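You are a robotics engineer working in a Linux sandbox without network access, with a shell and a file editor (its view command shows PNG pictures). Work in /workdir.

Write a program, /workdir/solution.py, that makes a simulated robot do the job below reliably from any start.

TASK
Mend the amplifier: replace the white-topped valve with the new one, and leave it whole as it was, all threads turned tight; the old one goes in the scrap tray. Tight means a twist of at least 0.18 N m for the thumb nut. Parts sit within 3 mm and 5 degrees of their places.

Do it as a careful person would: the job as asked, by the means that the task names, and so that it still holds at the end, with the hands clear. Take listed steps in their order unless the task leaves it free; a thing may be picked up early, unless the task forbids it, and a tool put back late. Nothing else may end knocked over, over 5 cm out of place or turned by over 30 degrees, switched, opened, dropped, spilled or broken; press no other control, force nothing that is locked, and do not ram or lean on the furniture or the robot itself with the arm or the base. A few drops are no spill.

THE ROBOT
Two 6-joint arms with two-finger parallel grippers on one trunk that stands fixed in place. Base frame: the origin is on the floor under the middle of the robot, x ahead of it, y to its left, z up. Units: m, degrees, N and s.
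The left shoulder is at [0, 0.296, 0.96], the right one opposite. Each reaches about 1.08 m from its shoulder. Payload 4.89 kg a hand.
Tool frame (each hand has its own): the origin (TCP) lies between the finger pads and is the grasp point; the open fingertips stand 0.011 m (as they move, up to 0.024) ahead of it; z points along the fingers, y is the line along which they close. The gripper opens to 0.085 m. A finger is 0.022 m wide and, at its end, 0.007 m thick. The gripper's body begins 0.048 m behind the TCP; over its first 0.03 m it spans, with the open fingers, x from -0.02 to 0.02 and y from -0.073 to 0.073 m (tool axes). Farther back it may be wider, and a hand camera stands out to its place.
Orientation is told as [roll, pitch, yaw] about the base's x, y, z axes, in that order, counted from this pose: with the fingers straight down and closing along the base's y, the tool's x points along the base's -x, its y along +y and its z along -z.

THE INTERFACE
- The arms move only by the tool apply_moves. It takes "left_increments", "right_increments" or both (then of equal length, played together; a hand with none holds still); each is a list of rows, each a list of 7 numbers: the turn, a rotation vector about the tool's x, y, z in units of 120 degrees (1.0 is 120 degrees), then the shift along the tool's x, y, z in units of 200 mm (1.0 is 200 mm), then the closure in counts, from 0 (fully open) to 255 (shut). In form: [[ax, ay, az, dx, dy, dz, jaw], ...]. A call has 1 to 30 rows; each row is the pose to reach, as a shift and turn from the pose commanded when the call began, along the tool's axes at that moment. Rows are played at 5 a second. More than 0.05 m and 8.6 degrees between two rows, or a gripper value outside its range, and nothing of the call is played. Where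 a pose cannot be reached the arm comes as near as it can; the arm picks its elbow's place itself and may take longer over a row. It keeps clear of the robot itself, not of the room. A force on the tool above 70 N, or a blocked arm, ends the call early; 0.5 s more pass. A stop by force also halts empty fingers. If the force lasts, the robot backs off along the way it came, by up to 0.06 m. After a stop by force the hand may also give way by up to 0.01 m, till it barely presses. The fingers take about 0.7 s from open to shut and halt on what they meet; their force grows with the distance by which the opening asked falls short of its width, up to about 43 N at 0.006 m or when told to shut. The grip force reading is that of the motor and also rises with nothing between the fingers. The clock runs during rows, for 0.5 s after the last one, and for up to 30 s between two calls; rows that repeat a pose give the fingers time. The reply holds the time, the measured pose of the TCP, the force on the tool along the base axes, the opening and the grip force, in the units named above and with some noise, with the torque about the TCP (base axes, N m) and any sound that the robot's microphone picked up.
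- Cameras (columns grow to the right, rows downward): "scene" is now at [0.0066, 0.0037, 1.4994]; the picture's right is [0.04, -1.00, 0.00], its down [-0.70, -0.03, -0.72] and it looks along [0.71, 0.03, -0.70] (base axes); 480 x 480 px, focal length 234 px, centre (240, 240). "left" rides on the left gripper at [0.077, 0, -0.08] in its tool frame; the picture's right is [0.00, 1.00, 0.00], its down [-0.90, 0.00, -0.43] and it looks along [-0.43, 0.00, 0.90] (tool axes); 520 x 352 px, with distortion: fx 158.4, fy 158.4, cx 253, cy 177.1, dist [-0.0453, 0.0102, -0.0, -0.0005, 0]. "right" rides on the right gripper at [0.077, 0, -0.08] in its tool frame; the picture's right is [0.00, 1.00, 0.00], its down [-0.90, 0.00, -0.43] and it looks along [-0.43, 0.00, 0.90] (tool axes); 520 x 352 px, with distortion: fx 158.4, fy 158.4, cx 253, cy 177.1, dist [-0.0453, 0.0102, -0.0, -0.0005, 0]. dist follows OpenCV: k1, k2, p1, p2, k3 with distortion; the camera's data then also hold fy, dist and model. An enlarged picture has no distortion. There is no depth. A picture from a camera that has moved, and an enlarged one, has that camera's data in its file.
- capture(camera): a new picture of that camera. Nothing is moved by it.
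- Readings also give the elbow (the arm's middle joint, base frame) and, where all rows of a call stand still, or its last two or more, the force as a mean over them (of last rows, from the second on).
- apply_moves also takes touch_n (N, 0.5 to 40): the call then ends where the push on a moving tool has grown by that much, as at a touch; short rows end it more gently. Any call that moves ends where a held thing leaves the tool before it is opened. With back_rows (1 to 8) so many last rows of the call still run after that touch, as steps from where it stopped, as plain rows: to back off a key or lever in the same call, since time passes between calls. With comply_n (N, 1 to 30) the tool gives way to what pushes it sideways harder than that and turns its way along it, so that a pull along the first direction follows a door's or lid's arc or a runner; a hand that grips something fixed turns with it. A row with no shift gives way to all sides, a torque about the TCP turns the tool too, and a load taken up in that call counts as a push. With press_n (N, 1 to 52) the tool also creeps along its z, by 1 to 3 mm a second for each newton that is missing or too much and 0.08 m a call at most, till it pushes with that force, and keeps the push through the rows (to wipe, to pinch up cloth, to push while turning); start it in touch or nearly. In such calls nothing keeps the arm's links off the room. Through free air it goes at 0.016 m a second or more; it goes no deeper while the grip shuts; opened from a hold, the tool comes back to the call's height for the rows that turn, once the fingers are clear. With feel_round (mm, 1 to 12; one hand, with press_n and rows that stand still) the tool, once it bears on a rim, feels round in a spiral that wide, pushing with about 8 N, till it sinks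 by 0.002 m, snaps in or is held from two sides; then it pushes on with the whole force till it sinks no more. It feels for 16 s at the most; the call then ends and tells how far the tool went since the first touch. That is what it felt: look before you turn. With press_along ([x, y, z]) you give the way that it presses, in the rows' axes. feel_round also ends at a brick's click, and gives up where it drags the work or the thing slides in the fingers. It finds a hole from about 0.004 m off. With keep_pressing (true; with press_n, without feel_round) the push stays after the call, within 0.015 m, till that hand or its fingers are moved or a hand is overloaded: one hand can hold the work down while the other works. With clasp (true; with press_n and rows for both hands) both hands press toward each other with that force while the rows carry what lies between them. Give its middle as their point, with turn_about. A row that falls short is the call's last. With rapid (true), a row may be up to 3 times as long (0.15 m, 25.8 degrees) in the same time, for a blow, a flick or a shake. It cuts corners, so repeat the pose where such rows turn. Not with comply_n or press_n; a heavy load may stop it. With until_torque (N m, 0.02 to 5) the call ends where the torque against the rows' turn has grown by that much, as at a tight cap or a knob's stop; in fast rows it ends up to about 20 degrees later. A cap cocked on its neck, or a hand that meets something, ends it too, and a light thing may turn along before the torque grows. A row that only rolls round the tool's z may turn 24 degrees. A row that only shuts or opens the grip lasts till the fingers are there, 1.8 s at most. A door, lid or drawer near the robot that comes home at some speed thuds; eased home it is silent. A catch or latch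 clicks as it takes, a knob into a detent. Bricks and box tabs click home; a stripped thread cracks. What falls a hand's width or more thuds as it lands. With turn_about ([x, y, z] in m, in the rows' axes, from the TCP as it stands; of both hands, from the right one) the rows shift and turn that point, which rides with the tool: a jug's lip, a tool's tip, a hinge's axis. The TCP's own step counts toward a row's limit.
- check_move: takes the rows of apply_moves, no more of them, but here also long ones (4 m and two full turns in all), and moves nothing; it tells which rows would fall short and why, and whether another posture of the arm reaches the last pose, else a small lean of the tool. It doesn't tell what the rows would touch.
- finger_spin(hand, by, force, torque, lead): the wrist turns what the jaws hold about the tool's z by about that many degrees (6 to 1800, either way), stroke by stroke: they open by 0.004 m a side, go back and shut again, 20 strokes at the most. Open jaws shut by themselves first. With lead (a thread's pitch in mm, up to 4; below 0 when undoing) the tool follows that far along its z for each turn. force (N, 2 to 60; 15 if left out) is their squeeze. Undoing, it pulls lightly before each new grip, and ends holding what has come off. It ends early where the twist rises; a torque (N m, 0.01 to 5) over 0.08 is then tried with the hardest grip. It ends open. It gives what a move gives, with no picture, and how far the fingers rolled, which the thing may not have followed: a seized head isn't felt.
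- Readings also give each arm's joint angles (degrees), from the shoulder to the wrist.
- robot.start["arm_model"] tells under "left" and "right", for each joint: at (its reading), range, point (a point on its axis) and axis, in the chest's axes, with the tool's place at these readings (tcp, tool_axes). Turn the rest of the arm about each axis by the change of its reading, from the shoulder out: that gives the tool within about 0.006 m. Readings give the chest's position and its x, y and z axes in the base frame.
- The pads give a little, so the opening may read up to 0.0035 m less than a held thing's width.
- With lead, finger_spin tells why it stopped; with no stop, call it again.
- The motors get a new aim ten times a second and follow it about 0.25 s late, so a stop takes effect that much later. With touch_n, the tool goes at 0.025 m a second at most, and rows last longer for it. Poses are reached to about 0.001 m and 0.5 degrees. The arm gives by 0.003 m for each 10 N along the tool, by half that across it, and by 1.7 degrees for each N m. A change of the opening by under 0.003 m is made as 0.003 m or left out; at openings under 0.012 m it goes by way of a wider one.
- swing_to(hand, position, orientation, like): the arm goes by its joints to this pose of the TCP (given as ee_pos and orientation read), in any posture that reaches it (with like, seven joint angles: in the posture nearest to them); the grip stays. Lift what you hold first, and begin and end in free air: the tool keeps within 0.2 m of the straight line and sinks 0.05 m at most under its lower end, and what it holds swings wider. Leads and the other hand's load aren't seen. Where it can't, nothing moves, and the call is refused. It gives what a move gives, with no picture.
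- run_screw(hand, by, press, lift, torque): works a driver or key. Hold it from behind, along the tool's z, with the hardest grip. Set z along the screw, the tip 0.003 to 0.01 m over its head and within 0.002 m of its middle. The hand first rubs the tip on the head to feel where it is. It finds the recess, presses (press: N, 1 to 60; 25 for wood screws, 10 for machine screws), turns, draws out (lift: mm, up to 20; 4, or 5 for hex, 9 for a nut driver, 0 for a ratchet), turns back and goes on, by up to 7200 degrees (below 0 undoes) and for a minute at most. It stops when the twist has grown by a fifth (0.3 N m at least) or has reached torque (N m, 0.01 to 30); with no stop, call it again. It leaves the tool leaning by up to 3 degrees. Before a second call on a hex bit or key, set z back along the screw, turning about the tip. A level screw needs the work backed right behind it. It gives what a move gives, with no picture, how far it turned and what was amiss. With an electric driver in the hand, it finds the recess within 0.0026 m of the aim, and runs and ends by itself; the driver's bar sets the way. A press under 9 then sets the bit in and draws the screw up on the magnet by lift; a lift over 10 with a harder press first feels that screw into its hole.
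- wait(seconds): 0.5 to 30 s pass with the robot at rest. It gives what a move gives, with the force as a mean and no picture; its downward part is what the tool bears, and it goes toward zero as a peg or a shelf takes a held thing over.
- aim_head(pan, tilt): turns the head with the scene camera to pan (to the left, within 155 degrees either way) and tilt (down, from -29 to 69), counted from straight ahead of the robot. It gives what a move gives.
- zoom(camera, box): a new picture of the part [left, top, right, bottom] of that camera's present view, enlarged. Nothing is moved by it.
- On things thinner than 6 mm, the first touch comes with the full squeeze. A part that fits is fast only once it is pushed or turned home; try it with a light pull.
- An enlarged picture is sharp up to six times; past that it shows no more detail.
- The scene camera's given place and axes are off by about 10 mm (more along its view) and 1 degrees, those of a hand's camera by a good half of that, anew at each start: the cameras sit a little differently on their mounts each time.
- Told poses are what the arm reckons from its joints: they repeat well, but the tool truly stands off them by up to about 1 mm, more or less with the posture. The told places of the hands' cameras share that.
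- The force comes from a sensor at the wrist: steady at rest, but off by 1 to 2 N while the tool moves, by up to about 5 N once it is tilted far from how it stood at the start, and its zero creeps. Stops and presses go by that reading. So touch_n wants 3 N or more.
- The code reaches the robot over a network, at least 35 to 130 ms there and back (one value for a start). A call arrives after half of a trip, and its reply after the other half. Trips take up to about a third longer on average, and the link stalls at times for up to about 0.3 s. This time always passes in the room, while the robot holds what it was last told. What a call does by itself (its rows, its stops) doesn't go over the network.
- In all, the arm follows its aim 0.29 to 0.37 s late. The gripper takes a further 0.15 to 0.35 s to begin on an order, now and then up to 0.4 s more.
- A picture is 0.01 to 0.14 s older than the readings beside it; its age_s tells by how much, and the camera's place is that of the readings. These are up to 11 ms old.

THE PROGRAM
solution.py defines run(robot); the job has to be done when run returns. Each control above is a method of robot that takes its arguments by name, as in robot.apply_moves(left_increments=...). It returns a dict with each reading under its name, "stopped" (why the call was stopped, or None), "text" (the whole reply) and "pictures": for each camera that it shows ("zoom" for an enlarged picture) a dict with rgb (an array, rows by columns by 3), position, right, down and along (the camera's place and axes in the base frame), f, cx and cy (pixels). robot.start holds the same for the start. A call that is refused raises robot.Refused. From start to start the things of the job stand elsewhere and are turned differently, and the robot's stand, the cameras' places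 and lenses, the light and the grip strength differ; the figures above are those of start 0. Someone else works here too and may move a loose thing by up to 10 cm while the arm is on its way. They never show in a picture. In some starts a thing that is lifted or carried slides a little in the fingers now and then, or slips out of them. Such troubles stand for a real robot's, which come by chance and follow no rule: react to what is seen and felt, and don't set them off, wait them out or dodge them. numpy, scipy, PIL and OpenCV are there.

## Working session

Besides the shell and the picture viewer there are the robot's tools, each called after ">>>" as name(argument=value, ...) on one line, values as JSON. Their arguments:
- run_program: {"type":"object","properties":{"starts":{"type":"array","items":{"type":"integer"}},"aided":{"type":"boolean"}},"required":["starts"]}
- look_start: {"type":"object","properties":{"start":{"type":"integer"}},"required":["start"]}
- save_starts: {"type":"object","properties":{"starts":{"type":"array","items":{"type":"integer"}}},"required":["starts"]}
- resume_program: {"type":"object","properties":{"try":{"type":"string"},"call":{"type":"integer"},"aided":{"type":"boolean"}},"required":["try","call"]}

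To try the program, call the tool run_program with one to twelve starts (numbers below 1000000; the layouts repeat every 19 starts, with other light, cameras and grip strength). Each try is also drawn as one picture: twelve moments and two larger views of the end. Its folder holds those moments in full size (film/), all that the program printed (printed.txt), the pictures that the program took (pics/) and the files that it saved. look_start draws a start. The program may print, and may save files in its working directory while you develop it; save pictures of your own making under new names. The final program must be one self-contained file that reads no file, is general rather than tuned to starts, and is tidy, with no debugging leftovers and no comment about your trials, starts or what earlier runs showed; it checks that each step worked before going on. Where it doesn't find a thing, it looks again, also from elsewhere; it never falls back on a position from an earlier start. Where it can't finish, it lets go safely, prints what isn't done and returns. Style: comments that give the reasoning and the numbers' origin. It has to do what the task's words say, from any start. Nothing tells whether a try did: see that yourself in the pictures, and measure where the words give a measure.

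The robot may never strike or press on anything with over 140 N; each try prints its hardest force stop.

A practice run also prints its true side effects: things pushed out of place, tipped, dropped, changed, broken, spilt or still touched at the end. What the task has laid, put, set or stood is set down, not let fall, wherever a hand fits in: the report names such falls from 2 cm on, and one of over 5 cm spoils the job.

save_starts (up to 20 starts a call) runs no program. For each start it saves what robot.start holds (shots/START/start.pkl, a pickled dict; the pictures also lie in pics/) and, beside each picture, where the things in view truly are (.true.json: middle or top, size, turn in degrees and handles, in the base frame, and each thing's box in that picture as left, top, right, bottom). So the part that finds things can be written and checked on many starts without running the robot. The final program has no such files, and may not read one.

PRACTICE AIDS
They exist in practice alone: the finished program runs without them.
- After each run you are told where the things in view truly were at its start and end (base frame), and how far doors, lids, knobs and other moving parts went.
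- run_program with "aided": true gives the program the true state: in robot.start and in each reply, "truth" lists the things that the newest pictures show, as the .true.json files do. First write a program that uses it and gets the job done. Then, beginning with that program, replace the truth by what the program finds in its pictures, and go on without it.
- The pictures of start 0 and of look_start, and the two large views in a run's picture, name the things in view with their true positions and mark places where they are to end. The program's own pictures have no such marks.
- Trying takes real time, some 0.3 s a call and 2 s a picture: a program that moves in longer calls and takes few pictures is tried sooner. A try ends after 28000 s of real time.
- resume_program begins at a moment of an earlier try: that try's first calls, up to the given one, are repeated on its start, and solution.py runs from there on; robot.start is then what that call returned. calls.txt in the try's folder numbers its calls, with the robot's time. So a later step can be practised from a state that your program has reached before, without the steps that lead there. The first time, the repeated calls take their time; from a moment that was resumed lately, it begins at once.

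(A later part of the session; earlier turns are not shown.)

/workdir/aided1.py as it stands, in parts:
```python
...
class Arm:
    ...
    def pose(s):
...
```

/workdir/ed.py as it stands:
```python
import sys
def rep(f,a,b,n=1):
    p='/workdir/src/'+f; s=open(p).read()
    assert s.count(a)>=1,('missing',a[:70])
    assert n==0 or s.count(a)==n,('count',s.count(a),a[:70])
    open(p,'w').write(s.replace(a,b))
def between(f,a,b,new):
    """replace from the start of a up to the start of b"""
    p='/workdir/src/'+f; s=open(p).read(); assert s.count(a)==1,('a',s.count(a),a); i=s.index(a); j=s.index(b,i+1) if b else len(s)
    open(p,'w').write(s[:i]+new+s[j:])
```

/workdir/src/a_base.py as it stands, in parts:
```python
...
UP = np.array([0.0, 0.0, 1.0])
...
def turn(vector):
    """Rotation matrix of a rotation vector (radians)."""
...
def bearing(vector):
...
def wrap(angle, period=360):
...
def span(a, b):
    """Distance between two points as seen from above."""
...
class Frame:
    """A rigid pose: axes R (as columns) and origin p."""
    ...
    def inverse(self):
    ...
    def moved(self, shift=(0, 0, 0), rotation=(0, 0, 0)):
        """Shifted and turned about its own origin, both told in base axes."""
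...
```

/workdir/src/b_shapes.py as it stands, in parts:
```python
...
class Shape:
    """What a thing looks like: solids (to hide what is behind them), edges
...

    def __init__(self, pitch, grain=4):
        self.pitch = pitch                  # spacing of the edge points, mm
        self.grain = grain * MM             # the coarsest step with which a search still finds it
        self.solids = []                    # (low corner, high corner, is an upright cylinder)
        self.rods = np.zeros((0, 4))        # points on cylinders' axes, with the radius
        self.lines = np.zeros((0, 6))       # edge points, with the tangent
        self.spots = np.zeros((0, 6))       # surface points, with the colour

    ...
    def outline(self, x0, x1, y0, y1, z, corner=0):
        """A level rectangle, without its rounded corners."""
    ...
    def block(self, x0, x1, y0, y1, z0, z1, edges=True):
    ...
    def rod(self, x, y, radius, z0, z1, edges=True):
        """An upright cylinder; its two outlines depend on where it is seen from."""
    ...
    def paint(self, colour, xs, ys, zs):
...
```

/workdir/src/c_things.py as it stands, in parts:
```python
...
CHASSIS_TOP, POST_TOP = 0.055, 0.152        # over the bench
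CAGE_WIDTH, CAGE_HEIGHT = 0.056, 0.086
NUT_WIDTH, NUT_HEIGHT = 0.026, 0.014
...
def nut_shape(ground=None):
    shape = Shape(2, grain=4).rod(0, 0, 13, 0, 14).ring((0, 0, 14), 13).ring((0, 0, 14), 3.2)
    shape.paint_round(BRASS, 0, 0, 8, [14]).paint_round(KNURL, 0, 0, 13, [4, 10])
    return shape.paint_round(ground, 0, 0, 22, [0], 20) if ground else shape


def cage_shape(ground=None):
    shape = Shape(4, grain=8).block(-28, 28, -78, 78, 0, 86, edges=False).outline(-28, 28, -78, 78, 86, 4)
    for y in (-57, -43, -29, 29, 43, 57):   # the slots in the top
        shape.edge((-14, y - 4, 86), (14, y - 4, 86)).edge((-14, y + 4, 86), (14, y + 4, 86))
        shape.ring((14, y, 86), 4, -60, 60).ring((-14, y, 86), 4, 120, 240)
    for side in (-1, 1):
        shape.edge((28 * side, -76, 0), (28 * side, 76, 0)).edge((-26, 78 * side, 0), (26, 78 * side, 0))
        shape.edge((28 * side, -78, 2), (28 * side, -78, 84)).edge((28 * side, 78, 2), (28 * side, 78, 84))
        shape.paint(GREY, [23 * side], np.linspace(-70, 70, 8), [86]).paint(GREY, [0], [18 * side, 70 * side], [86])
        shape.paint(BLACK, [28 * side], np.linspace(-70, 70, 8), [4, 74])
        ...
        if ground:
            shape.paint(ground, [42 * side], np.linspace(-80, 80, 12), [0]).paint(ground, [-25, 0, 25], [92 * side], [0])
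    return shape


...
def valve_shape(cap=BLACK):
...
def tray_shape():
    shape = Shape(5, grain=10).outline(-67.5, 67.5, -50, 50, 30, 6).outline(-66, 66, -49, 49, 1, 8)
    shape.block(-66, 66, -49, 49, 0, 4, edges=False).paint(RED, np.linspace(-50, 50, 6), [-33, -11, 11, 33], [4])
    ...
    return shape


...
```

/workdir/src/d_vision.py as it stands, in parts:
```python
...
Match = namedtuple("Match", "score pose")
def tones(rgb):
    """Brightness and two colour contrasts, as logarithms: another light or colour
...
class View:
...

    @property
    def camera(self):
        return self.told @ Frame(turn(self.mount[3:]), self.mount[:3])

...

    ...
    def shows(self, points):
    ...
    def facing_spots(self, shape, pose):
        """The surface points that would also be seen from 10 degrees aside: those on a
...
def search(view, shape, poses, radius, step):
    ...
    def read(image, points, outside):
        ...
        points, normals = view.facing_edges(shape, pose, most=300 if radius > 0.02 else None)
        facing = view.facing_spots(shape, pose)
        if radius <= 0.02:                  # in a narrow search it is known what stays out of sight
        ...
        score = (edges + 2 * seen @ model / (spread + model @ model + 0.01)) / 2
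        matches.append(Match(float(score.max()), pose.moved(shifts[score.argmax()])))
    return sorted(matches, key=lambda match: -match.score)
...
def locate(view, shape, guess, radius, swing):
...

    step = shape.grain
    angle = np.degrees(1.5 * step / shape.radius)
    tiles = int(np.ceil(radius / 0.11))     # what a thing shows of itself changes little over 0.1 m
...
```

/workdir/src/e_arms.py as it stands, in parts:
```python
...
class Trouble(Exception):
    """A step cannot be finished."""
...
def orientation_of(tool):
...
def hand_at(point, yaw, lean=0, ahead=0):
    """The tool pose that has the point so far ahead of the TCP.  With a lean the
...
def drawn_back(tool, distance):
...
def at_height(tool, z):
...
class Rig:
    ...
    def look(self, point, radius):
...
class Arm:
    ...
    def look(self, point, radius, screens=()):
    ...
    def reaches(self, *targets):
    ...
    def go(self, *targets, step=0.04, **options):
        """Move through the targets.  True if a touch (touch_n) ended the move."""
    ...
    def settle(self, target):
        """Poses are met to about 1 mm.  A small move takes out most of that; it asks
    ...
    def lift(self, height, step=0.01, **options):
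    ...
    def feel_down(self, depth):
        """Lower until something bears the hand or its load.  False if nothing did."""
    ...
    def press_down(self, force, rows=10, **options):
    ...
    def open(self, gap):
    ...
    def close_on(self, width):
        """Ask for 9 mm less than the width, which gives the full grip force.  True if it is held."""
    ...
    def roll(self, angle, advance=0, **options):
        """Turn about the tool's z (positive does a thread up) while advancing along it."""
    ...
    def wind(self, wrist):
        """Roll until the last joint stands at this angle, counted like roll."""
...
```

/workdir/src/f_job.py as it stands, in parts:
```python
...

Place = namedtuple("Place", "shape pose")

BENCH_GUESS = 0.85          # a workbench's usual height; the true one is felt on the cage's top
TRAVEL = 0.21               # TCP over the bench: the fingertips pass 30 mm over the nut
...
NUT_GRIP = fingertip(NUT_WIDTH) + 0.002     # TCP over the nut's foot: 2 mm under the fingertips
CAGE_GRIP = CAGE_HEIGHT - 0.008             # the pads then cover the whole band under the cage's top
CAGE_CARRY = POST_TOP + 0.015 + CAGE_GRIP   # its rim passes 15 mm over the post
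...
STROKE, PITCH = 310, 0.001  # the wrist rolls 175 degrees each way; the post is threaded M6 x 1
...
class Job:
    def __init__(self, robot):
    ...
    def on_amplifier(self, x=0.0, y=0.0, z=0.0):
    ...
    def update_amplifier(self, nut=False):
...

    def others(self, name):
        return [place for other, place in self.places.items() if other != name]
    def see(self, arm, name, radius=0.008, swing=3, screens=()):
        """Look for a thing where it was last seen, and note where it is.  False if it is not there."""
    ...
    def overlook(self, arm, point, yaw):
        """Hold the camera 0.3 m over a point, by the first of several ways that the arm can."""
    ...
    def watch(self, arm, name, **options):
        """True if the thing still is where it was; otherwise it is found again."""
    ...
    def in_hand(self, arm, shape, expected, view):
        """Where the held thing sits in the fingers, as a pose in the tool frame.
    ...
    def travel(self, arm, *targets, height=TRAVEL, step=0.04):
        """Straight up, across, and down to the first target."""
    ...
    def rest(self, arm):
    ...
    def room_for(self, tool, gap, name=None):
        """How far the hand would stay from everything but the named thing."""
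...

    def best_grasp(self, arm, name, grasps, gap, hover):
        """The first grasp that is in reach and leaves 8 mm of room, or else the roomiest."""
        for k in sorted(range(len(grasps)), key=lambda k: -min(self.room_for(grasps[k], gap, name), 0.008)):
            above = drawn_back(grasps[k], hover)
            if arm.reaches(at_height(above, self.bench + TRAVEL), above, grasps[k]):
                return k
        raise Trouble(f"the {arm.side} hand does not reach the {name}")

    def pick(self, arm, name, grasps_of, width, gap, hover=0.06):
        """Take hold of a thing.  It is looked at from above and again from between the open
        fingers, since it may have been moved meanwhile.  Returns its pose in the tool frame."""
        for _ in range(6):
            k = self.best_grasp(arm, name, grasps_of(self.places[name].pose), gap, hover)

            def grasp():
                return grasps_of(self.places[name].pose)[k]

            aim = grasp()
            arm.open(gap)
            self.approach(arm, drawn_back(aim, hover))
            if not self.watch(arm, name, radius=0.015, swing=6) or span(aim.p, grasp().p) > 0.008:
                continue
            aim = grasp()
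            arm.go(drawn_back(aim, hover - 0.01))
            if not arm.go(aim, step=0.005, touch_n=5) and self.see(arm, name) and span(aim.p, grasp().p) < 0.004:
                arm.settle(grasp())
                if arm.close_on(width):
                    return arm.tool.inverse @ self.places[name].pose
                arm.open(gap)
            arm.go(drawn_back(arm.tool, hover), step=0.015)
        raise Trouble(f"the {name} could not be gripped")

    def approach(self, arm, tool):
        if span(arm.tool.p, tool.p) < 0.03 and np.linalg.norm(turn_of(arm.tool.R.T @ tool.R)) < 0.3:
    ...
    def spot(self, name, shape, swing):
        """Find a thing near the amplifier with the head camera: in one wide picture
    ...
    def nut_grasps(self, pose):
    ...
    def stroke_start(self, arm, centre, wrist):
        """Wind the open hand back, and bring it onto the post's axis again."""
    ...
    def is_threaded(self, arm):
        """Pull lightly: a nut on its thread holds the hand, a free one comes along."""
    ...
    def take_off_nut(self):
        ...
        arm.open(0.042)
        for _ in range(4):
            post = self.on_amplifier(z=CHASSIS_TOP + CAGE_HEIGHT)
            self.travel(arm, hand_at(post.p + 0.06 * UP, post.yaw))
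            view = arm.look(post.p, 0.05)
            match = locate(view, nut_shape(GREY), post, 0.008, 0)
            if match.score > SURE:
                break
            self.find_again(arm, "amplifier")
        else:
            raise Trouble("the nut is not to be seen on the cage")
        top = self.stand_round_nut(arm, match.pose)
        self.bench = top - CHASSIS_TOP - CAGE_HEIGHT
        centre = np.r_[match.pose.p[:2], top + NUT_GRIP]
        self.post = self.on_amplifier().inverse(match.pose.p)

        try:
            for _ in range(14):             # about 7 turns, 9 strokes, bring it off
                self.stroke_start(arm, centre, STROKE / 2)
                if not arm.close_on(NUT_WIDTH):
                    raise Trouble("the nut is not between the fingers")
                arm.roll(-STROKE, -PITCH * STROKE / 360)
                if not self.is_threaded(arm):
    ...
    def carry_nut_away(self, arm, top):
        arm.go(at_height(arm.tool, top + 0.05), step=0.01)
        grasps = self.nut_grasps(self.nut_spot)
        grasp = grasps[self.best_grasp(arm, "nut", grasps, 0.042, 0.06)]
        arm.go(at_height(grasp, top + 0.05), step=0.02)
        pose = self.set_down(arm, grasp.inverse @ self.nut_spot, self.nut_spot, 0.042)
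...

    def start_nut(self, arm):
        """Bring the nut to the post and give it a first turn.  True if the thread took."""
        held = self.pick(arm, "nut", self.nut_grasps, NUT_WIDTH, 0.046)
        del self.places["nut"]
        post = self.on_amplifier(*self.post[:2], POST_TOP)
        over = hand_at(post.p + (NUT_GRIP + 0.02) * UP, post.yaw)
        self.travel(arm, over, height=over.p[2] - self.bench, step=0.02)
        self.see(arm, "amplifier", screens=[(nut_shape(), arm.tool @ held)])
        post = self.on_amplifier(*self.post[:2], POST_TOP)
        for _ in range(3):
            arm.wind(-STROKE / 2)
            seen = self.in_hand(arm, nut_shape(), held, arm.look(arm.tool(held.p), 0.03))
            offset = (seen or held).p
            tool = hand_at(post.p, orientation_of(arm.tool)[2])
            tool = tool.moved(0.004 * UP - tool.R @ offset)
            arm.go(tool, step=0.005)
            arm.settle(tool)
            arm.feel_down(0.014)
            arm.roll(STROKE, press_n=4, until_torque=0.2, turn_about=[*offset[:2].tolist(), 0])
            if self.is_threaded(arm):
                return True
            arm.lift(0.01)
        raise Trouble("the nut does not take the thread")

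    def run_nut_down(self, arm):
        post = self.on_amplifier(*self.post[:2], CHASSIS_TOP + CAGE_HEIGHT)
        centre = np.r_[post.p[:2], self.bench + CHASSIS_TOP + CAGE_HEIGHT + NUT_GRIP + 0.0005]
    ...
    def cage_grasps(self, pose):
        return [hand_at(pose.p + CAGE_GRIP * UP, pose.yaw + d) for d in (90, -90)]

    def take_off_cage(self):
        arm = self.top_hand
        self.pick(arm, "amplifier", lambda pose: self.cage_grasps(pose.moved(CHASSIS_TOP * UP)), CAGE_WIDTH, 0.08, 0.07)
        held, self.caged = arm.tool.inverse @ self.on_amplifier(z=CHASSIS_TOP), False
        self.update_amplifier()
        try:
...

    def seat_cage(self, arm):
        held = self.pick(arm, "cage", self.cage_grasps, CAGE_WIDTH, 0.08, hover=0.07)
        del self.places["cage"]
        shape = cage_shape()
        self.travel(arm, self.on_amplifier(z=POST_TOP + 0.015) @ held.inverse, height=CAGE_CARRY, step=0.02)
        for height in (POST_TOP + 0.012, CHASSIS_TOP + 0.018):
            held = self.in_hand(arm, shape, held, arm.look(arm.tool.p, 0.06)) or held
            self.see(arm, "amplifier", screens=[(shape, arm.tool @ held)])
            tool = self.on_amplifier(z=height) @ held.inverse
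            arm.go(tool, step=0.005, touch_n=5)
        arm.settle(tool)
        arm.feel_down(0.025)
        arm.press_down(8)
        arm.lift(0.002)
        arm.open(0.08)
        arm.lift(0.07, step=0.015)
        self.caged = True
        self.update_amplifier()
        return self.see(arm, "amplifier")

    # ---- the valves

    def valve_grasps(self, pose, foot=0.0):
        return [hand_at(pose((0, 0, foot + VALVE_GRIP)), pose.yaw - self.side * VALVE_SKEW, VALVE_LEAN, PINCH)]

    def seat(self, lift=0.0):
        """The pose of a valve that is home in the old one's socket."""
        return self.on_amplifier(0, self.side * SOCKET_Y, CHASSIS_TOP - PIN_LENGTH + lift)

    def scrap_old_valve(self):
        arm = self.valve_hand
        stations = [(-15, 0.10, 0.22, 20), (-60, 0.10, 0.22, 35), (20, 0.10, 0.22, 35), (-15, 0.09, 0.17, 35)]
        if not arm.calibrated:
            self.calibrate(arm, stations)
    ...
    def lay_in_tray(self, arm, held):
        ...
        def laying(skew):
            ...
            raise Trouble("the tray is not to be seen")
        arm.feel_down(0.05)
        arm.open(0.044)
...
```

View /workdir/v/a.png

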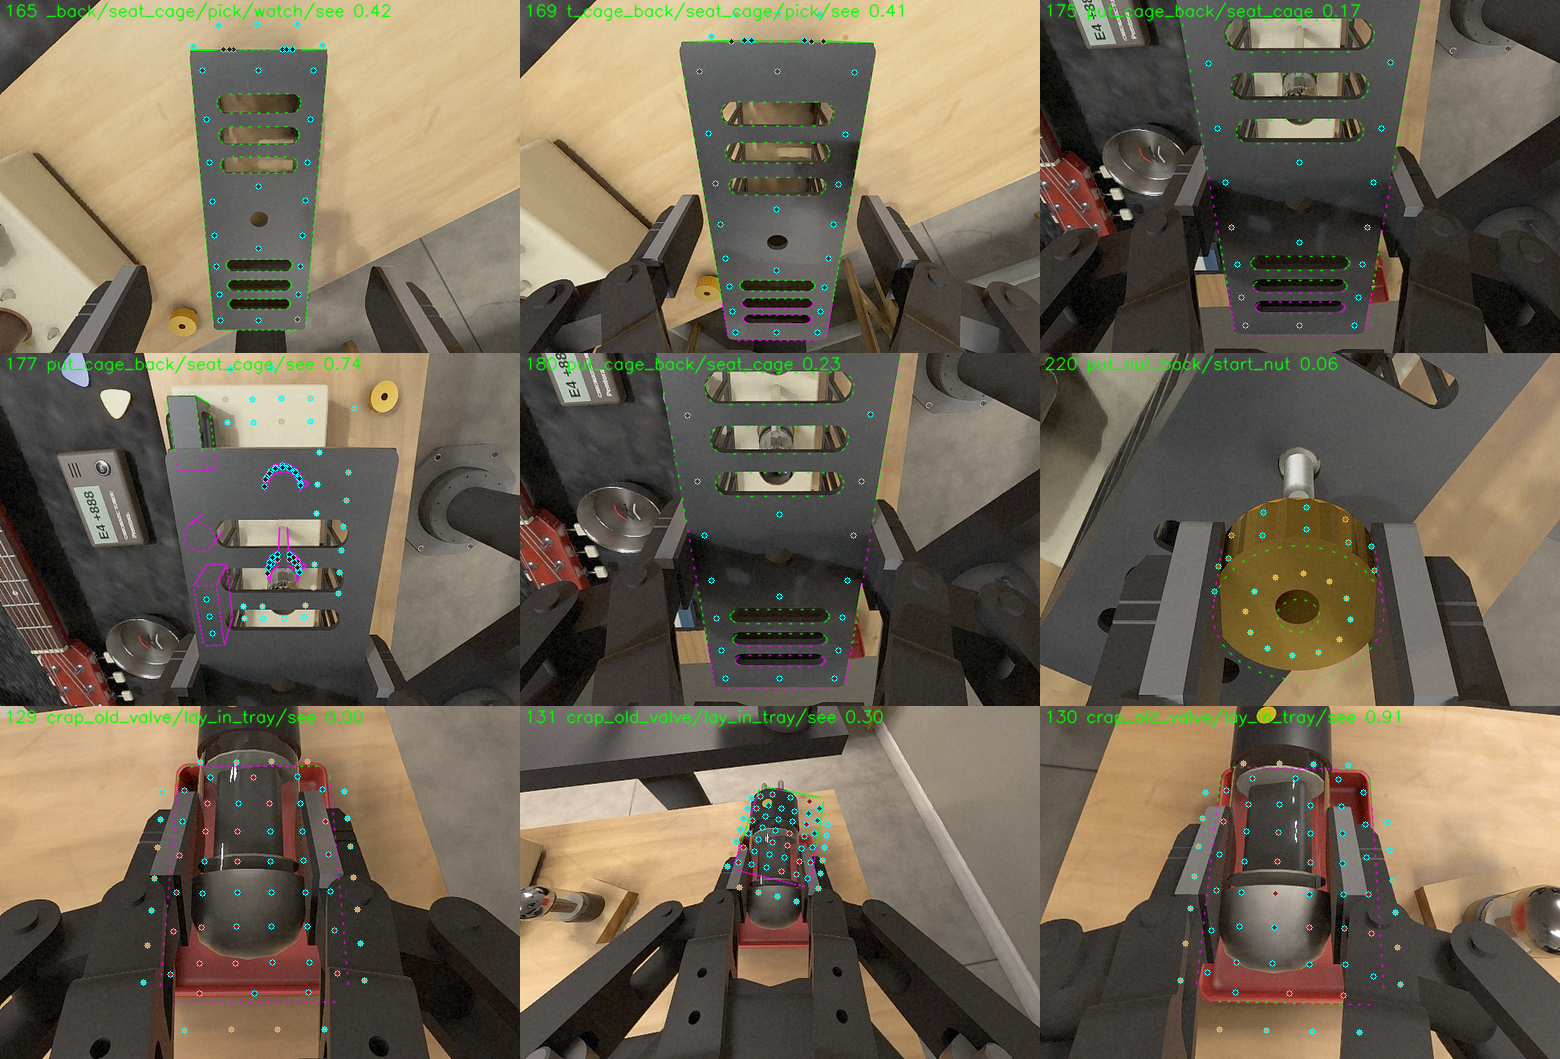

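```bash
cd /workdir && cat > p1.py <<'E'
from ed import *
rep('b_shapes.py','''    def __init__(self, pitch, grain=4):
''','''    def __init__(self, pitch, grain=4, period=360):
''')
rep('b_shapes.py','''        self.solids = []   ''','''        self.period = period                # it looks the same when turned by this much (0: round)
        self.solids = []   ''')
rep('b_shapes.py','''    @property
    def bounds(self):''','''    def plain(self):
        """Without colours: for a thing in the hand's shade, before an unknown background."""
        self.spots = self.spots[:0]
        return self

    @property
    def bounds(self):''')
rep('c_things.py',"Shape(2, grain=4).rod(0, 0, 13, 0, 14)","Shape(2, grain=4, period=0).rod(0, 0, 13, 0, 14)")
rep('c_things.py',"Shape(4, grain=8).block(-28","Shape(4, grain=8, period=180).block(-28")
rep('c_things.py',"Shape(5, grain=10).outline(-67.5","Shape(5, grain=10, period=180).outline(-67.5")
rep('c_things.py',"shape.paint(ground, [42 * side], np.linspace(-80, 80, 12), [0]).paint(ground, [-25, 0, 25], [92 * side], [0])",
 "shape.paint(ground, [42 * side, 85 * side], np.linspace(-80, 80, 7), [0])\n            shape.paint(ground, [-25, 0, 25], [92 * side, 110 * side], [0])")
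rep('d_vision.py',"    step = shape.grain\n","    step, swing = shape.grain, min(swing, shape.period / 2)\n")
between('d_vision.py',"        facing = view.facing_spots(shape, pose)","        matches.append(Match(",'''        spots = view.facing_spots(shape, pose)
        if radius <= 0.02:                  # in a narrow search it is known what stays out of sight
            keep = view.shows(points)
            points, normals, spots = points[keep], normals[keep], spots[view.shows(pose(spots[:, :3]))]
        if len(points) < 15 or len(spots) < min(5, len(shape.spots)):
            continue
        doubled = np.c_[normals[:, 0] ** 2 - normals[:, 1] ** 2, 2 * normals.prod(1)].astype(np.float32)
        score = read(direction, points, cv2.BORDER_CONSTANT).reshape(len(shifts), -1) @ doubled.ravel() / len(points)
        if len(spots):
            seen, model = read(tone, pose(spots[:, :3]), cv2.BORDER_REPLICATE), tones(spots[:, 3:])
            sums, model = np.ones(len(spots), np.float32) @ seen, (model - model.mean(0)).ravel()
            seen = seen.reshape(len(shifts), -1)
            spread = np.einsum("gn,gn->g", seen, seen) - (sums ** 2).sum(1) / len(spots)
            score = score / 2 + seen @ model / (spread + model @ model + 0.01)
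''')
rep('f_job.py','''Place = namedtuple("Place", "shape pose")
''','''Place = namedtuple("Place", "shape pose")
Mark = namedtuple("Mark", "pose amplifier")     # a pose on the amplifier, and where that stood then
''')
rep('f_job.py','''    def others(self, name):''','''    def mark(self, pose):
        return Mark(pose, self.on_amplifier())

    def recall(self, mark):
        """Where a part was taken from.  Going back to the very pose that the same hand measured
        cancels the arm's and the camera's errors, so it is kept unless the amplifier has moved."""
        now = self.on_amplifier()
        if span(now.p, mark.amplifier.p) < 0.005 and abs(wrap(now.yaw - mark.amplifier.yaw)) < 2:
            return mark.pose
        return now @ mark.amplifier.inverse @ mark.pose

    def others(self, name):''')
between('f_job.py','    def best_grasp','    def approach','''    def best_grasp(self, arm, name, grasps, gap, hover):
        """The first grasp that is in reach and leaves 8 mm of room, or else the roomiest."""
        for grasp in sorted(grasps, key=lambda grasp: -min(self.room_for(grasp, gap, name), 0.008)):
            above = drawn_back(grasp, hover)
            if arm.reaches(at_height(above, self.bench + TRAVEL), above, grasp):
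                return grasp
        raise Trouble(f"the {arm.side} hand does not reach the {name}")

    def pick(self, arm, name, grasps_of, width, gap, hover=0.06):
        """Take hold of a thing.  It is looked at from above and again from between the open
        fingers, since it may have been moved meanwhile.  Returns its pose in the tool frame."""
        for _ in range(6):
            aim = self.best_grasp(arm, name, grasps_of(self.places[name].pose), gap, hover)
            planned = aim.inverse @ self.places[name].pose

            def grasp():
                return self.places[name].pose @ planned.inverse

            arm.open(gap)
            self.approach(arm, drawn_back(aim, hover))
            if not self.watch(arm, name, radius=0.015, swing=6) or span(aim.p, grasp().p) > 0.008:
                continue
            aim = grasp()
            arm.go(drawn_back(aim, hover - 0.01))
            if not arm.go(aim, step=0.005, touch_n=5) and self.see(arm, name) and span(aim.p, grasp().p) < 0.004:
                arm.settle(grasp())
                if arm.close_on(width):     # the closing fingers centre it between them
                    return planned.moved((arm.tool.inverse @ grasp()).p * (1, 0, 1))
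                arm.open(gap)
            arm.go(drawn_back(arm.tool, hover), step=0.015)
        raise Trouble(f"the {name} could not be gripped")

''')
rep('f_job.py','''        grasps = self.nut_grasps(self.nut_spot)
        grasp = grasps[self.best_grasp(arm, "nut", grasps, 0.042, 0.06)]
''','''        grasp = self.best_grasp(arm, "nut", self.nut_grasps(self.nut_spot), 0.042, 0.06)
''')
rep('f_job.py',"        self.post = self.on_amplifier().inverse(match.pose.p)\n","        self.nut_home = self.mark(at_height(match.pose, top))\n")
between('f_job.py','    def start_nut','            if not arm.close_on(NUT_WIDTH):\n                raise Trouble("the nut is not between the fingers")\n            if arm.roll(STROKE','''    def start_nut(self, arm):
        """Bring the nut to the post and give it a first turn.  True if the thread took."""
        held = self.pick(arm, "nut", self.nut_grasps, NUT_WIDTH, 0.046)
        del self.places["nut"]
        post = at_height(self.recall(self.nut_home), self.bench + POST_TOP)
        over = hand_at(post.p + (NUT_GRIP + 0.02) * UP, post.yaw)
        self.travel(arm, over, height=over.p[2] - self.bench, step=0.02)
        for _ in range(3):
            arm.wind(-STROKE / 2)
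            held = self.in_hand(arm, nut_shape().plain(), held, arm.look(arm.tool(held.p), 0.03)) or held
            tool = hand_at(post.p, orientation_of(arm.tool)[2])
            tool = tool.moved(0.004 * UP - tool.R @ held.p)
            arm.go(tool, step=0.005)
            arm.settle(tool)
            arm.feel_down(0.014)
            arm.roll(STROKE, press_n=4, until_torque=0.2, turn_about=[*held.p[:2].tolist(), 0])
            if self.is_threaded(arm):
                return True
            arm.lift(0.01)
        raise Trouble("the nut does not take the thread")

    def run_nut_down(self, arm):
        centre = self.recall(self.nut_home).p + (NUT_GRIP + 0.0005) * UP
        for _ in range(14):
            self.stroke_start(arm, centre, -STROKE / 2)
''')
rep('f_job.py','''        return [hand_at(pose.p + CAGE_GRIP * UP, pose.yaw + d) for d in (90, -90)]
''','''        """Across its middle, first the way round that winds the wrist less."""
        unwound = bearing(pose.p - self.top_hand.pivots[0])
        yaws = sorted((pose.yaw + 90, pose.yaw - 90), key=lambda yaw: abs(wrap(yaw - unwound)))
        return [hand_at(pose.p + CAGE_GRIP * UP, yaw) for yaw in yaws]
''')
rep('f_job.py','''        self.pick(arm, "amplifier", lambda pose: self.cage_grasps(pose.moved(CHASSIS_TOP * UP)), CAGE_WIDTH, 0.08, 0.07)
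        held, self.caged = arm.tool.inverse @ self.on_amplifier(z=CHASSIS_TOP), False
''','''        held = self.pick(arm, "amplifier", lambda pose: self.cage_grasps(pose.moved(CHASSIS_TOP * UP)), CAGE_WIDTH, 0.08, 0.07)
        held = held @ Frame(np.eye(3), CHASSIS_TOP * UP)
        self.cage_home, self.caged = self.mark(self.on_amplifier(z=CHASSIS_TOP)), False
''')
between('f_job.py','    def seat_cage','    # ---- the valves','''    def seat_cage(self, arm):
        self.overlook(arm, self.on_amplifier().p, self.on_amplifier().yaw)
        self.watch(arm, "amplifier")
        held = self.pick(arm, "cage", self.cage_grasps, CAGE_WIDTH, 0.08, hover=0.07)
        del self.places["cage"]
        home = self.recall(self.cage_home)

        def hold_at(height, **options):
            nonlocal held
            held = self.in_hand(arm, cage_shape().plain(), held, arm.look(arm.tool.p, 0.08)) or held
            tool = home.moved(height * UP) @ held.inverse
            if not arm.go(tool, step=0.005, touch_n=5):
                arm.settle(tool)

        clear = POST_TOP - CHASSIS_TOP + 0.015
        self.travel(arm, home.moved(clear * UP) @ held.inverse, height=CAGE_CARRY, step=0.02)
        hold_at(clear - 0.005)
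        for _ in range(3):
            hold_at(0.02)
            arm.feel_down(0.03)
            arm.press_down(8)
            if (arm.tool @ held).p[2] - home.p[2] < 0.003:
                break
        else:
            raise Trouble("the cage does not go onto its pins")
        arm.lift(0.002)
        arm.open(0.08)
        arm.lift(0.07, step=0.015)
        self.caged = True
        self.update_amplifier()
        return self.see(arm, "amplifier")

''')
between('f_job.py','        for _ in range(4):\n            for skew in','        arm.feel_down(0.05)','''        for _ in range(4):
            for skew in (180, 0, 170, 190, 10, -10, 160, 200, 20, -20):
                aim = laying(skew)
                between = hand_at(np.r_[(arm.tool.p + aim.p)[:2] / 2, self.bench + 0.22], orientation_of(arm.tool)[2])
                way = [at_height(arm.tool, self.bench + 0.2), between, at_height(aim, self.bench + 0.17), aim.moved(0.04 * UP)]
                if arm.reaches(*way, aim.moved(-0.02 * UP)):
                    break
            else:
                raise Trouble("the tray is out of reach")
            arm.go(*way, step=0.025)
            if not self.see(arm, "tray", 0.015, 5, [(valve_shape(), arm.tool @ held)]):
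                self.rest(arm)
                self.places["tray"] = self.spot("tray", tray_shape(), 90)
            elif span(aim.p, laying(skew).p) < 0.010:
                break
        else:
            raise Trouble("the tray is not to be seen")
''')
E
python3 p1.py && python3 build.py dev.py
```

```text
1395 lines
```

>>> run_program(starts=[0,1,2,3,5,6,7,8,9,12], aided=true)

```text
start 0: the program ran to its end; ended at 125 s after 67 calls; force stops 0; side effects: none; picture: runs/016_start0/film.png
truly, at the start (base frame, m): guitar amplifier middle [0.753, -0.169, 0.926], turned -87.0 degrees; valve cage middle [0.732, -0.17, 0.948], turned -87.0 degrees; brown output valve middle [0.734, -0.213, 0.934], turned -87.0 degrees; new valve middle [0.702, 0.025, 0.904], turned -98.0 degrees; thumb nut middle [0.732, -0.17, 0.998], turned -87.0 degrees; white-topped valve middle [0.73, -0.127, 0.937], turned -87.0 degrees; scrap top [0.781, 0.16, 0.854], turned -71.0 degrees
truly, at the end (base frame, m): guitar amplifier middle [0.753, -0.168, 0.926], turned -87.0 degrees; valve cage middle [0.732, -0.17, 0.948], turned -87.0 degrees; brown output valve middle [0.734, -0.212, 0.934], turned -87.0 degrees; new valve middle [0.702, 0.025, 0.904], turned -98.0 degrees; thumb nut middle [0.728, -0.16, 1.003], turned -36.0 degrees; white-topped valve middle [0.73, -0.127, 0.937], turned -87.0 degrees; scrap top [0.781, 0.16, 0.854], turned -71.0 degrees; valve holder middle [0.702, 0.025, 0.861], turned -98.0 degrees; wire offcut middle [0.944, -0.08, 0.867], turned -90.0 degrees; wire offcut middle [0.955, -0.08, 0.867], turned -80.0 degrees; offcut dish middle [0.955, -0.08, 0.871], turned -90.0 degrees; guitar tuner middle [0.95, -0.28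, 0.865], turned -90.0 degrees; wire offcut middle [0.966, -0.08, 0.867], turned -70.0 degrees; scrap tray middle [0.781, 0.16, 0.865], turned -71.0 degrees; fret wire box middle [0.99, 0.13, 0.863], turned -93.0 degrees
truly, parts that move: tuner power key slides from 0 (shut) to 2 (open) mm: -0 at the start, -0 to -0 on the way, -0 at the end; low e string tuning key turns from -3600 (shut) to 1080 (open) degrees: 0 at the start, 0 to 0 on the way, 0 at the end; d string tuning key turns from -3600 (shut) to 1080 (open) degrees: 0 at the start, 0 to 0 on the way, 0 at the end; a string tuning key turns from -3600 (shut) to 1080 (open) degrees: 0 at the start, 0 to 0 on the way, 0 at the end
125.4 take_off_nut/carry_nut_away ['stopped in row 2 (right hand): the held thing left the tool; the commanded pose is now the measured one']
Stopped, because nut fell. Not done: take off the thumb nut; take off the cage; put the white-topped valve in the tray; fit the new valve; put the cage back; put the nut back and tighten it.
time 125.4

start 1: the program ran to its end; ended at 127 s after 69 calls; force stops 0; side effects: none; picture: runs/016_start1/film.png
truly, at the start (base frame, m): guitar amplifier middle [0.633, -0.173, 0.926], turned -93.0 degrees; valve cage middle [0.612, -0.172, 0.948], turned -93.0 degrees; brown output valve middle [0.61, -0.214, 0.934], turned -93.0 degrees; new valve middle [0.606, 0.125, 0.904], turned -72.0 degrees; thumb nut middle [0.612, -0.172, 0.998], turned -93.0 degrees; white-topped valve middle [0.614, -0.129, 0.937], turned -93.0 degrees; scrap top [0.623, 0.242, 0.854], turned -84.0 degrees
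truly, at the end (base frame, m): guitar amplifier middle [0.633, -0.173, 0.926], turned -93.0 degrees; valve cage middle [0.612, -0.172, 0.948], turned -93.0 degrees; brown output valve middle [0.61, -0.215, 0.934], turned -93.0 degrees; new valve middle [0.606, 0.125, 0.904], turned -72.0 degrees; thumb nut middle [0.688, -0.467, 0.857], turned 124.0 degrees; white-topped valve middle [0.614, -0.129, 0.937], turned -93.0 degrees; scrap top [0.623, 0.242, 0.854], turned -84.0 degrees; guitar pick middle [0.839, -0.306, 0.857], turned -30.0 degrees; guitar pick middle [0.809, -0.275, 0.857], turned -70.0 degrees; electric guitar middle [0.976, -0.329, 0.883], turned -90.0 degrees; tuner power key middle [0.836, -0.215, 0.875], slid to -0.0 (shut 0.0, open 0.002); guitar tuner middle [0.85, -0.18, 0.865], turned -90.0 degrees; scrap tray middle [0.623, 0.242, 0.865], turned -84.0 degrees
truly, parts that move: tuner power key slides from 0 (shut) to 2 (open) mm: -0 at the start, -0 to -0 on the way, -0 at the end
127.2 take_off_nut/carry_nut_away ['heard: thud', 'stopped in row 21 (right hand): the held thing left the tool; the commanded pose is now the measured one']
Stopped, because nut fell. Not done: take off the thumb nut; take off the cage; put the white-topped valve in the tray; fit the new valve; put the cage back; put the nut back and tighten it.
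time 127.2

start 2: the program ran to its end; ended at 142 s after 71 calls; force stops 0; side effects: va nut is still touched; picture: runs/016_start2/film.png
truly, at the start (base frame, m): guitar amplifier middle [0.637, -0.14, 0.926], turned -78.0 degrees; valve cage middle [0.617, -0.145, 0.948], turned -78.0 degrees; brown output valve middle [0.626, -0.187, 0.934], turned -78.0 degrees; new valve middle [0.78, 0.091, 0.904], turned -94.0 degrees; thumb nut middle [0.617, -0.145, 0.998], turned -78.0 degrees; white-topped valve middle [0.608, -0.103, 0.937], turned -78.0 degrees; scrap top [0.677, 0.293, 0.854], turned -120.0 degrees
truly, at the end (base frame, m): guitar amplifier middle [0.637, -0.14, 0.926], turned -78.0 degrees; valve cage middle [0.617, -0.145, 0.948], turned -78.0 degrees; brown output valve middle [0.626, -0.187, 0.934], turned -78.0 degrees; new valve middle [0.78, 0.091, 0.904], turned -94.0 degrees; thumb nut middle [0.505, -0.293, 0.85], turned 170.0 degrees; white-topped valve middle [0.608, -0.103, 0.937], turned -78.0 degrees; scrap top [0.677, 0.293, 0.854], turned -120.0 degrees; guitar tuner middle [0.9, -0.18, 0.865], turned -90.0 degrees
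truly, parts that move: tuner power key slides from 0 (shut) to 2 (open) mm: -0 at the start, -0 to -0 on the way, -0 at the end
Stopped, because nothing bears what is being set down. Not done: take off the thumb nut; take off the cage; put the white-topped valve in the tray; fit the new valve; put the cage back; put the nut back and tighten it.
time 141.6

start 3: the program ran to its end; ended at 35 s after 19 calls; force stops 0; side effects: none; picture: runs/016_start3/film.png
truly, at the start (base frame, m): guitar amplifier middle [0.678, -0.069, 0.926], turned -114.0 degrees; valve cage middle [0.659, -0.061, 0.948], turned -114.0 degrees; brown output valve middle [0.642, -0.1, 0.934], turned -114.0 degrees; new valve middle [0.667, 0.138, 0.904], turned -82.0 degrees; thumb nut middle [0.659, -0.061, 0.998], turned -114.0 degrees; white-topped valve middle [0.676, -0.021, 0.937], turned -114.0 degrees; scrap top [0.746, 0.277, 0.854], turned -78.0 degrees; valve holder middle [0.667, 0.138, 0.861], turned -82.0 degrees; scrap tray middle [0.746, 0.277, 0.865], turned -78.0 degrees
truly, at the end (base frame, m): guitar amplifier middle [0.678, -0.069, 0.926], turned -114.0 degrees; valve cage middle [0.659, -0.061, 0.948], turned -114.0 degrees; brown output valve middle [0.642, -0.1, 0.934], turned -114.0 degrees; new valve middle [0.667, 0.138, 0.904], turned -82.0 degrees; thumb nut middle [0.659, -0.061, 0.998], turned -114.0 degrees; white-topped valve middle [0.676, -0.021, 0.937], turned -114.0 degrees; scrap top [0.746, 0.277, 0.854], turned -78.0 degrees; valve holder middle [0.667, 0.138, 0.861], turned -82.0 degrees; offcut dish middle [0.905, 0.02, 0.871], turned -90.0 degrees; tuner power key middle [0.886, -0.215, 0.875], slid to -0.0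 (shut 0.0, open 0.002); guitar tuner middle [0.9, -0.18, 0.865], turned -90.0 degrees; guitar pick middle [0.859, -0.275, 0.857], turned -70.0 degrees; scrap tray middle [0.746, 0.277, 0.865], turned -78.0 degrees; guitar pick middle [0.89, -0.306, 0.857], turned -30.0 degrees; d string tuning key middle [0.969, 0.119, 0.872], turned to 0.0 degrees (shut -3600.0, open 1080.0)
truly, parts that move: tuner power key slides from 0 (shut) to 2 (open) mm: -0 at the start, -0 to -0 on the way, -0 at the end; low e string tuning key turns from -3600 (shut) to 1080 (open) degrees: 0 at the start, 0 to 0 on the way, 0 at the end; d string tuning key turns from -3600 (shut) to 1080 (open) degrees: 0 at the start, 0 to 0 on the way, 0 at the end
Stopped, because there is no free place on the bench. Not done: find the amplifier, the new valve and the tray; take off the thumb nut; take off the cage; put the white-topped valve in the tray; fit the new valve; put the cage back; put the nut back and tighten it.
time 34.6

start 5: the program ran to its end; ended at 268 s after 141 calls; force stops 0; side effects: none; picture: runs/016_start5/film.png
truly, at the start (base frame, m): guitar amplifier middle [0.651, -0.058, 0.926], turned -77.0 degrees; valve cage middle [0.63, -0.063, 0.948], turned -77.0 degrees; brown output valve middle [0.64, -0.105, 0.934], turned -77.0 degrees; new valve middle [0.601, 0.135, 0.904], turned -114.0 degrees; thumb nut middle [0.63, -0.063, 0.998], turned -77.0 degrees; white-topped valve middle [0.62, -0.021, 0.937], turned -77.0 degrees; scrap top [0.623, 0.297, 0.854], turned -71.0 degrees; valve holder middle [0.601, 0.135, 0.861], turned -114.0 degrees; scrap tray middle [0.623, 0.297, 0.865], turned -71.0 degrees
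truly, at the end (base frame, m): guitar amplifier middle [0.651, -0.058, 0.926], turned -77.0 degrees; valve cage middle [0.564, -0.305, 0.893], turned -92.0 degrees; brown output valve middle [0.64, -0.105, 0.934], turned -77.0 degrees; new valve middle [0.62, -0.021, 0.937], turned -77.0 degrees; thumb nut middle [0.531, -0.168, 0.857], turned 125.0 degrees; white-topped valve middle [0.626, 0.298, 0.87], turned 108.0 degrees; scrap top [0.623, 0.297, 0.854], turned -71.0 degrees; valve holder middle [0.601, 0.135, 0.861], turned -114.0 degrees; offcut dish middle [0.855, 0.02, 0.871], turned -90.0 degrees; guitar tuner middle [0.85, -0.18, 0.865], turned -90.0 degrees; scrap tray middle [0.623, 0.297, 0.865], turned -71.0 degrees; guitar pick middle [0.809, -0.275, 0.857], turned -70.0 degrees; guitar pick middle [0.839, -0.306, 0.857], turned -30.0 degrees; fret wire box middle [0.89, 0.23, 0.863], turned -93.0 degrees
truly, parts that move: tuner power key slides from 0 (shut) to 2 (open) mm: -0 at the start, -0 to -0 on the way, -0 at the end; low e string tuning key turns from -3600 (shut) to 1080 (open) degrees: 0 at the start, 0 to 0 on the way, 0 at the end; a string tuning key turns from -3600 (shut) to 1080 (open) degrees: 0 at the start, 0 to 0 on the way, 0 at the end; d string tuning key turns from -3600 (shut) to 1080 (open) degrees: 0 at the start, 0 to 0 on the way, 0 at the end
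204.5 scrap_old_valve ['heard: pop']
263.1 fit_new_valve ['heard: snap']
Stopped, because the left arm fell short of [ 0.57 -0.02  1.02]. Not done: fit the new valve; put the cage back; put the nut back and tighten it.
time 268.1

start 6: the program ran to its end; ended at 262 s after 138 calls; force stops 0; side effects: none; picture: runs/016_start6/film.png
truly, at the start (base frame, m): guitar amplifier middle [0.758, -0.148, 0.926], turned -78.0 degrees; valve cage middle [0.738, -0.153, 0.948], turned -78.0 degrees; brown output valve middle [0.747, -0.195, 0.934], turned -78.0 degrees; new valve middle [0.771, 0.058, 0.904], turned -97.0 degrees; thumb nut middle [0.738, -0.153, 0.998], turned -78.0 degrees; white-topped valve middle [0.729, -0.11, 0.937], turned -78.0 degrees; scrap top [0.761, 0.17, 0.854], turned -101.0 degrees; scrap tray middle [0.761, 0.17, 0.865], turned -101.0 degrees; valve holder middle [0.771, 0.058, 0.861], turned -97.0 degrees
truly, at the end (base frame, m): guitar amplifier middle [0.758, -0.148, 0.926], turned -78.0 degrees; valve cage middle [0.714, -0.424, 0.893], turned -63.0 degrees; brown output valve middle [0.747, -0.195, 0.934], turned -78.0 degrees; new valve middle [0.728, -0.11, 0.937], turned -78.0 degrees; thumb nut middle [0.805, -0.362, 0.857], turned 170.0 degrees; white-topped valve middle [0.756, 0.173, 0.87], turned 68.0 degrees; scrap top [0.761, 0.17, 0.854], turned -101.0 degrees; valve holder middle [0.771, 0.058, 0.861], turned -97.0 degrees; offcut dish middle [0.955, -0.08, 0.871], turned -90.0 degrees; scrap tray middle [0.761, 0.17, 0.865], turned -101.0 degrees; guitar tuner middle [0.95, -0.28, 0.865], turned -90.0 degrees; guitar pick middle [0.909, -0.375, 0.857], turned -70.0 degrees;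 fret wire box middle [0.99, 0.13, 0.863], turned -93.0 degrees
truly, parts that move: tuner power key slides from 0 (shut) to 2 (open) mm: -0 at the start, -0 to -0 on the way, -0 at the end; low e string tuning key turns from -3600 (shut) to 1080 (open) degrees: 0 at the start, 0 to 0 on the way, 0 at the end; a string tuning key turns from -3600 (shut) to 1080 (open) degrees: 0 at the start, 0 to 0 on the way, 0 at the end; d string tuning key turns from -3600 (shut) to 1080 (open) degrees: 0 at the start, 0 to 0 on the way, 0 at the end
206.2 scrap_old_valve ['heard: pop']
257.1 fit_new_valve ['heard: snap']
Stopped, because the left arm fell short of [ 0.68 -0.11  1.02]. Not done: fit the new valve; put the cage back; put the nut back and tighten it.
time 261.8

start 7: the program ran to its end; ended at 263 s after 139 calls; force stops 0; side effects: none; picture: runs/016_start7/film.png
truly, at the start (base frame, m): guitar amplifier middle [0.731, -0.193, 0.926], turned -120.0 degrees; valve cage middle [0.713, -0.182, 0.948], turned -120.0 degrees; brown output valve middle [0.692, -0.22, 0.934], turned -120.0 degrees; new valve middle [0.801, 0.091, 0.904], turned -100.0 degrees; thumb nut middle [0.713, -0.182, 0.998], turned -120.0 degrees; white-topped valve middle [0.735, -0.145, 0.937], turned -120.0 degrees; scrap top [0.762, 0.239, 0.854], turned -63.0 degrees
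truly, at the end (base frame, m): guitar amplifier middle [0.731, -0.193, 0.926], turned -120.0 degrees; valve cage middle [0.655, -0.449, 0.893], turned -89.0 degrees; brown output valve middle [0.692, -0.22, 0.934], turned -120.0 degrees; new valve middle [0.734, -0.145, 0.937], turned -120.0 degrees; thumb nut middle [0.637, 0.045, 0.857], turned 83.0 degrees; white-topped valve middle [0.761, 0.237, 0.87], turned 117.0 degrees; scrap top [0.762, 0.239, 0.854], turned -63.0 degrees; valve holder middle [0.801, 0.091, 0.861], turned -100.0 degrees; offcut dish middle [0.955, -0.03, 0.871], turned -90.0 degrees; guitar tuner middle [0.95, -0.23, 0.865], turned -90.0 degrees; guitar pick middle [0.909, -0.326, 0.857], turned -70.0 degrees; guitar pick middle [0.939, -0.356, 0.857], turned -30.0 degrees; scrap tray middle [0.762, 0.239, 0.865], turned -63.0 degrees; fret wire box middle [0.99, 0.18, 0.863], turned -93.0 degrees
truly, parts that move: tuner power key slides from 0 (shut) to 2 (open) mm: -0 at the start, -0 to -0 on the way, -0 at the end; low e string tuning key turns from -3600 (shut) to 1080 (open) degrees: 0 at the start, 0 to 0 on the way, 0 at the end; a string tuning key turns from -3600 (shut) to 1080 (open) degrees: 0 at the start, 0 to 0 on the way, 0 at the end; d string tuning key turns from -3600 (shut) to 1080 (open) degrees: 0 at the start, 0 to 0 on the way, 0 at the end
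208.7 scrap_old_valve ['heard: pop']
257.9 fit_new_valve ['heard: snap']
Stopped, because the left arm fell short of [ 0.7  -0.11  1.02]. Not done: fit the new valve; put the cage back; put the nut back and tighten it.
time 262.6

start 8: the program ran to its end; ended at 253 s after 138 calls; force stops 0; side effects: none; picture: runs/016_start8/film.png
truly, at the start (base frame, m): guitar amplifier middle [0.691, -0.035, 0.926], turned -102.0 degrees; valve cage middle [0.67, -0.03, 0.948], turned -102.0 degrees; brown output valve middle [0.661, -0.072, 0.934], turned -102.0 degrees; new valve middle [0.692, 0.156, 0.904], turned -81.0 degrees; thumb nut middle [0.67, -0.03, 0.998], turned -102.0 degrees; white-topped valve middle [0.679, 0.012, 0.937], turned -102.0 degrees; scrap top [0.78, 0.294, 0.854], turned -96.0 degrees
truly, at the end (base frame, m): guitar amplifier middle [0.691, -0.035, 0.926], turned -102.0 degrees; valve cage middle [0.672, -0.317, 0.893], turned -87.0 degrees; brown output valve middle [0.662, -0.072, 0.934], turned -102.0 degrees; new valve middle [0.679, 0.012, 0.937], turned -102.0 degrees; thumb nut middle [0.678, -0.482, 0.857], turned 101.0 degrees; white-topped valve middle [0.778, 0.297, 0.87], turned 73.0 degrees; scrap top [0.78, 0.294, 0.854], turned -96.0 degrees; valve holder middle [0.692, 0.156, 0.861], turned -81.0 degrees; scrap tray middle [0.78, 0.294, 0.865], turned -96.0 degrees; offcut dish middle [0.955, 0.02, 0.871], turned -90.0 degrees; guitar tuner middle [0.95, -0.18, 0.865], turned -90.0 degrees; fret wire box middle [0.99, 0.23, 0.863], turned -93.0 degrees; guitar pick middle [0.909, -0.275, 0.857], turned -70.0 degrees
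truly, parts that move: tuner power key slides from 0 (shut) to 2 (open) mm: -0 at the start, -0 to -0 on the way, -0 at the end; low e string tuning key turns from -3600 (shut) to 1080 (open) degrees: 0 at the start, 0 to 0 on the way, 0 at the end; d string tuning key turns from -3600 (shut) to 1080 (open) degrees: 0 at the start, 0 to 0 on the way, 0 at the end; a string tuning key turns from -3600 (shut) to 1080 (open) degrees: 0 at the start, 0 to 0 on the way, 0 at the end
196.9 scrap_old_valve ['heard: pop']
248.6 fit_new_valve ['heard: snap']
Stopped, because the left arm fell short of [0.64 0.03 1.02]. Not done: fit the new valve; put the cage back; put the nut back and tighten it.
time 253.0

start 9: the program ran to its end; ended at 258 s after 137 calls; force stops 0; side effects: none; picture: runs/016_start9/film.png
truly, at the start (base frame, m): guitar amplifier middle [0.696, -0.061, 0.926], turned -73.0 degrees; valve cage middle [0.676, -0.067, 0.948], turned -73.0 degrees; brown output valve middle [0.689, -0.108, 0.934], turned -73.0 degrees; new valve middle [0.632, 0.154, 0.904], turned -106.0 degrees; thumb nut middle [0.676, -0.067, 0.998], turned -73.0 degrees; white-topped valve middle [0.664, -0.026, 0.937], turned -73.0 degrees; scrap top [0.728, 0.298, 0.854], turned -109.0 degrees; valve holder middle [0.632, 0.154, 0.861], turned -106.0 degrees; scrap tray middle [0.728, 0.298, 0.865], turned -109.0 degrees
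truly, at the end (base frame, m): guitar amplifier middle [0.696, -0.061, 0.926], turned -73.0 degrees; valve cage middle [0.608, -0.256, 0.893], turned -88.0 degrees; brown output valve middle [0.689, -0.108, 0.934], turned -73.0 degrees; new valve middle [0.663, -0.026, 0.937], turned -73.0 degrees; thumb nut middle [0.611, -0.464, 0.857], turned 175.0 degrees; white-topped valve middle [0.726, 0.3, 0.87], turned 70.0 degrees; scrap top [0.728, 0.298, 0.854], turned -109.0 degrees; valve holder middle [0.632, 0.154, 0.861], turned -106.0 degrees; tuner power key middle [0.886, -0.115, 0.875], slid to -0.0 (shut 0.0, open 0.002); guitar tuner middle [0.9, -0.08, 0.865], turned -90.0 degrees; guitar pick middle [0.859, -0.175, 0.857], turned -70.0 degrees; offcut dish middle [0.905, 0.12, 0.871], turned -90.0 degrees; guitar pick middle [0.889, -0.206, 0.857], turned -30.0 degrees; scrap tray middle [0.728, 0.298, 0.865], turned -109.0 degrees
truly, parts that move: tuner power key slides from 0 (shut) to 2 (open) mm: -0 at the start, -0 to -0 on the way, -0 at the end; a string tuning key turns from -3600 (shut) to 1080 (open) degrees: 0 at the start, 0 to 0 on the way, 0 at the end; d string tuning key turns from -3600 (shut) to 1080 (open) degrees: 0 at the start, 0 to 0 on the way, 0 at the end
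199.9 scrap_old_valve ['heard: pop']
253.0 fit_new_valve ['heard: snap']
Stopped, because the left arm fell short of [ 0.61 -0.03  1.02]. Not done: fit the new valve; put the cage back; put the nut back and tighten it.
time 258.1

start 12: the program ran to its end; ended at 429 s after 218 calls; force stops 0; side effects: none; picture: runs/016_start12/film.png
truly, at the start (base frame, m): guitar amplifier middle [0.45, -0.125, 0.926], turned -89.0 degrees; valve cage middle [0.429, -0.125, 0.948], turned -89.0 degrees; brown output valve middle [0.43, -0.168, 0.934], turned -89.0 degrees; new valve middle [0.493, 0.102, 0.904], turned -116.0 degrees; thumb nut middle [0.429, -0.125, 0.998], turned -89.0 degrees; white-topped valve middle [0.428, -0.082, 0.937], turned -89.0 degrees; scrap top [0.5, 0.325, 0.854], turned -98.0 degrees; guitar pick middle [0.659, -0.225, 0.857], turned -70.0 degrees; valve holder middle [0.493, 0.102, 0.861], turned -116.0 degrees; guitar pick middle [0.689, -0.256, 0.857], turned -30.0 degrees; guitar tuner middle [0.7, -0.13, 0.865], turned -90.0 degrees
truly, at the end (base frame, m): guitar amplifier middle [0.45, -0.125, 0.926], turned -89.0 degrees; valve cage middle [0.429, -0.126, 0.948], turned -89.0 degrees; brown output valve middle [0.43, -0.168, 0.934], turned -89.0 degrees; new valve middle [0.428, -0.082, 0.937], turned -89.0 degrees; thumb nut middle [0.429, -0.125, 0.998], turned -158.0 degrees; white-topped valve middle [0.504, 0.325, 0.87], turned -99.0 degrees; scrap top [0.5, 0.325, 0.854], turned -98.0 degrees; scrap tray middle [0.5, 0.325, 0.865], turned -98.0 degrees
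truly, parts that move: tuner power key slides from 0 (shut) to 2 (open) mm: -0 at the start, -0 to -0 on the way, -0 at the end; a string tuning key turns from -3600 (shut) to 1080 (open) degrees: 0 at the start, 0 to 0 on the way, 0 at the end; d string tuning key turns from -3600 (shut) to 1080 (open) degrees: 0 at the start, 0 to 0 on the way, 0 at the end
205.3 scrap_old_valve ['heard: pop']
248.7 fit_new_valve ['heard: snap']
422.4 put_nut_back/run_nut_down ['fingers rolled: 0.0', 'strokes: 2', 'stopped: the twist at the wrist rose to the torque asked for']
The amplifier is mended.
time 429.3
```

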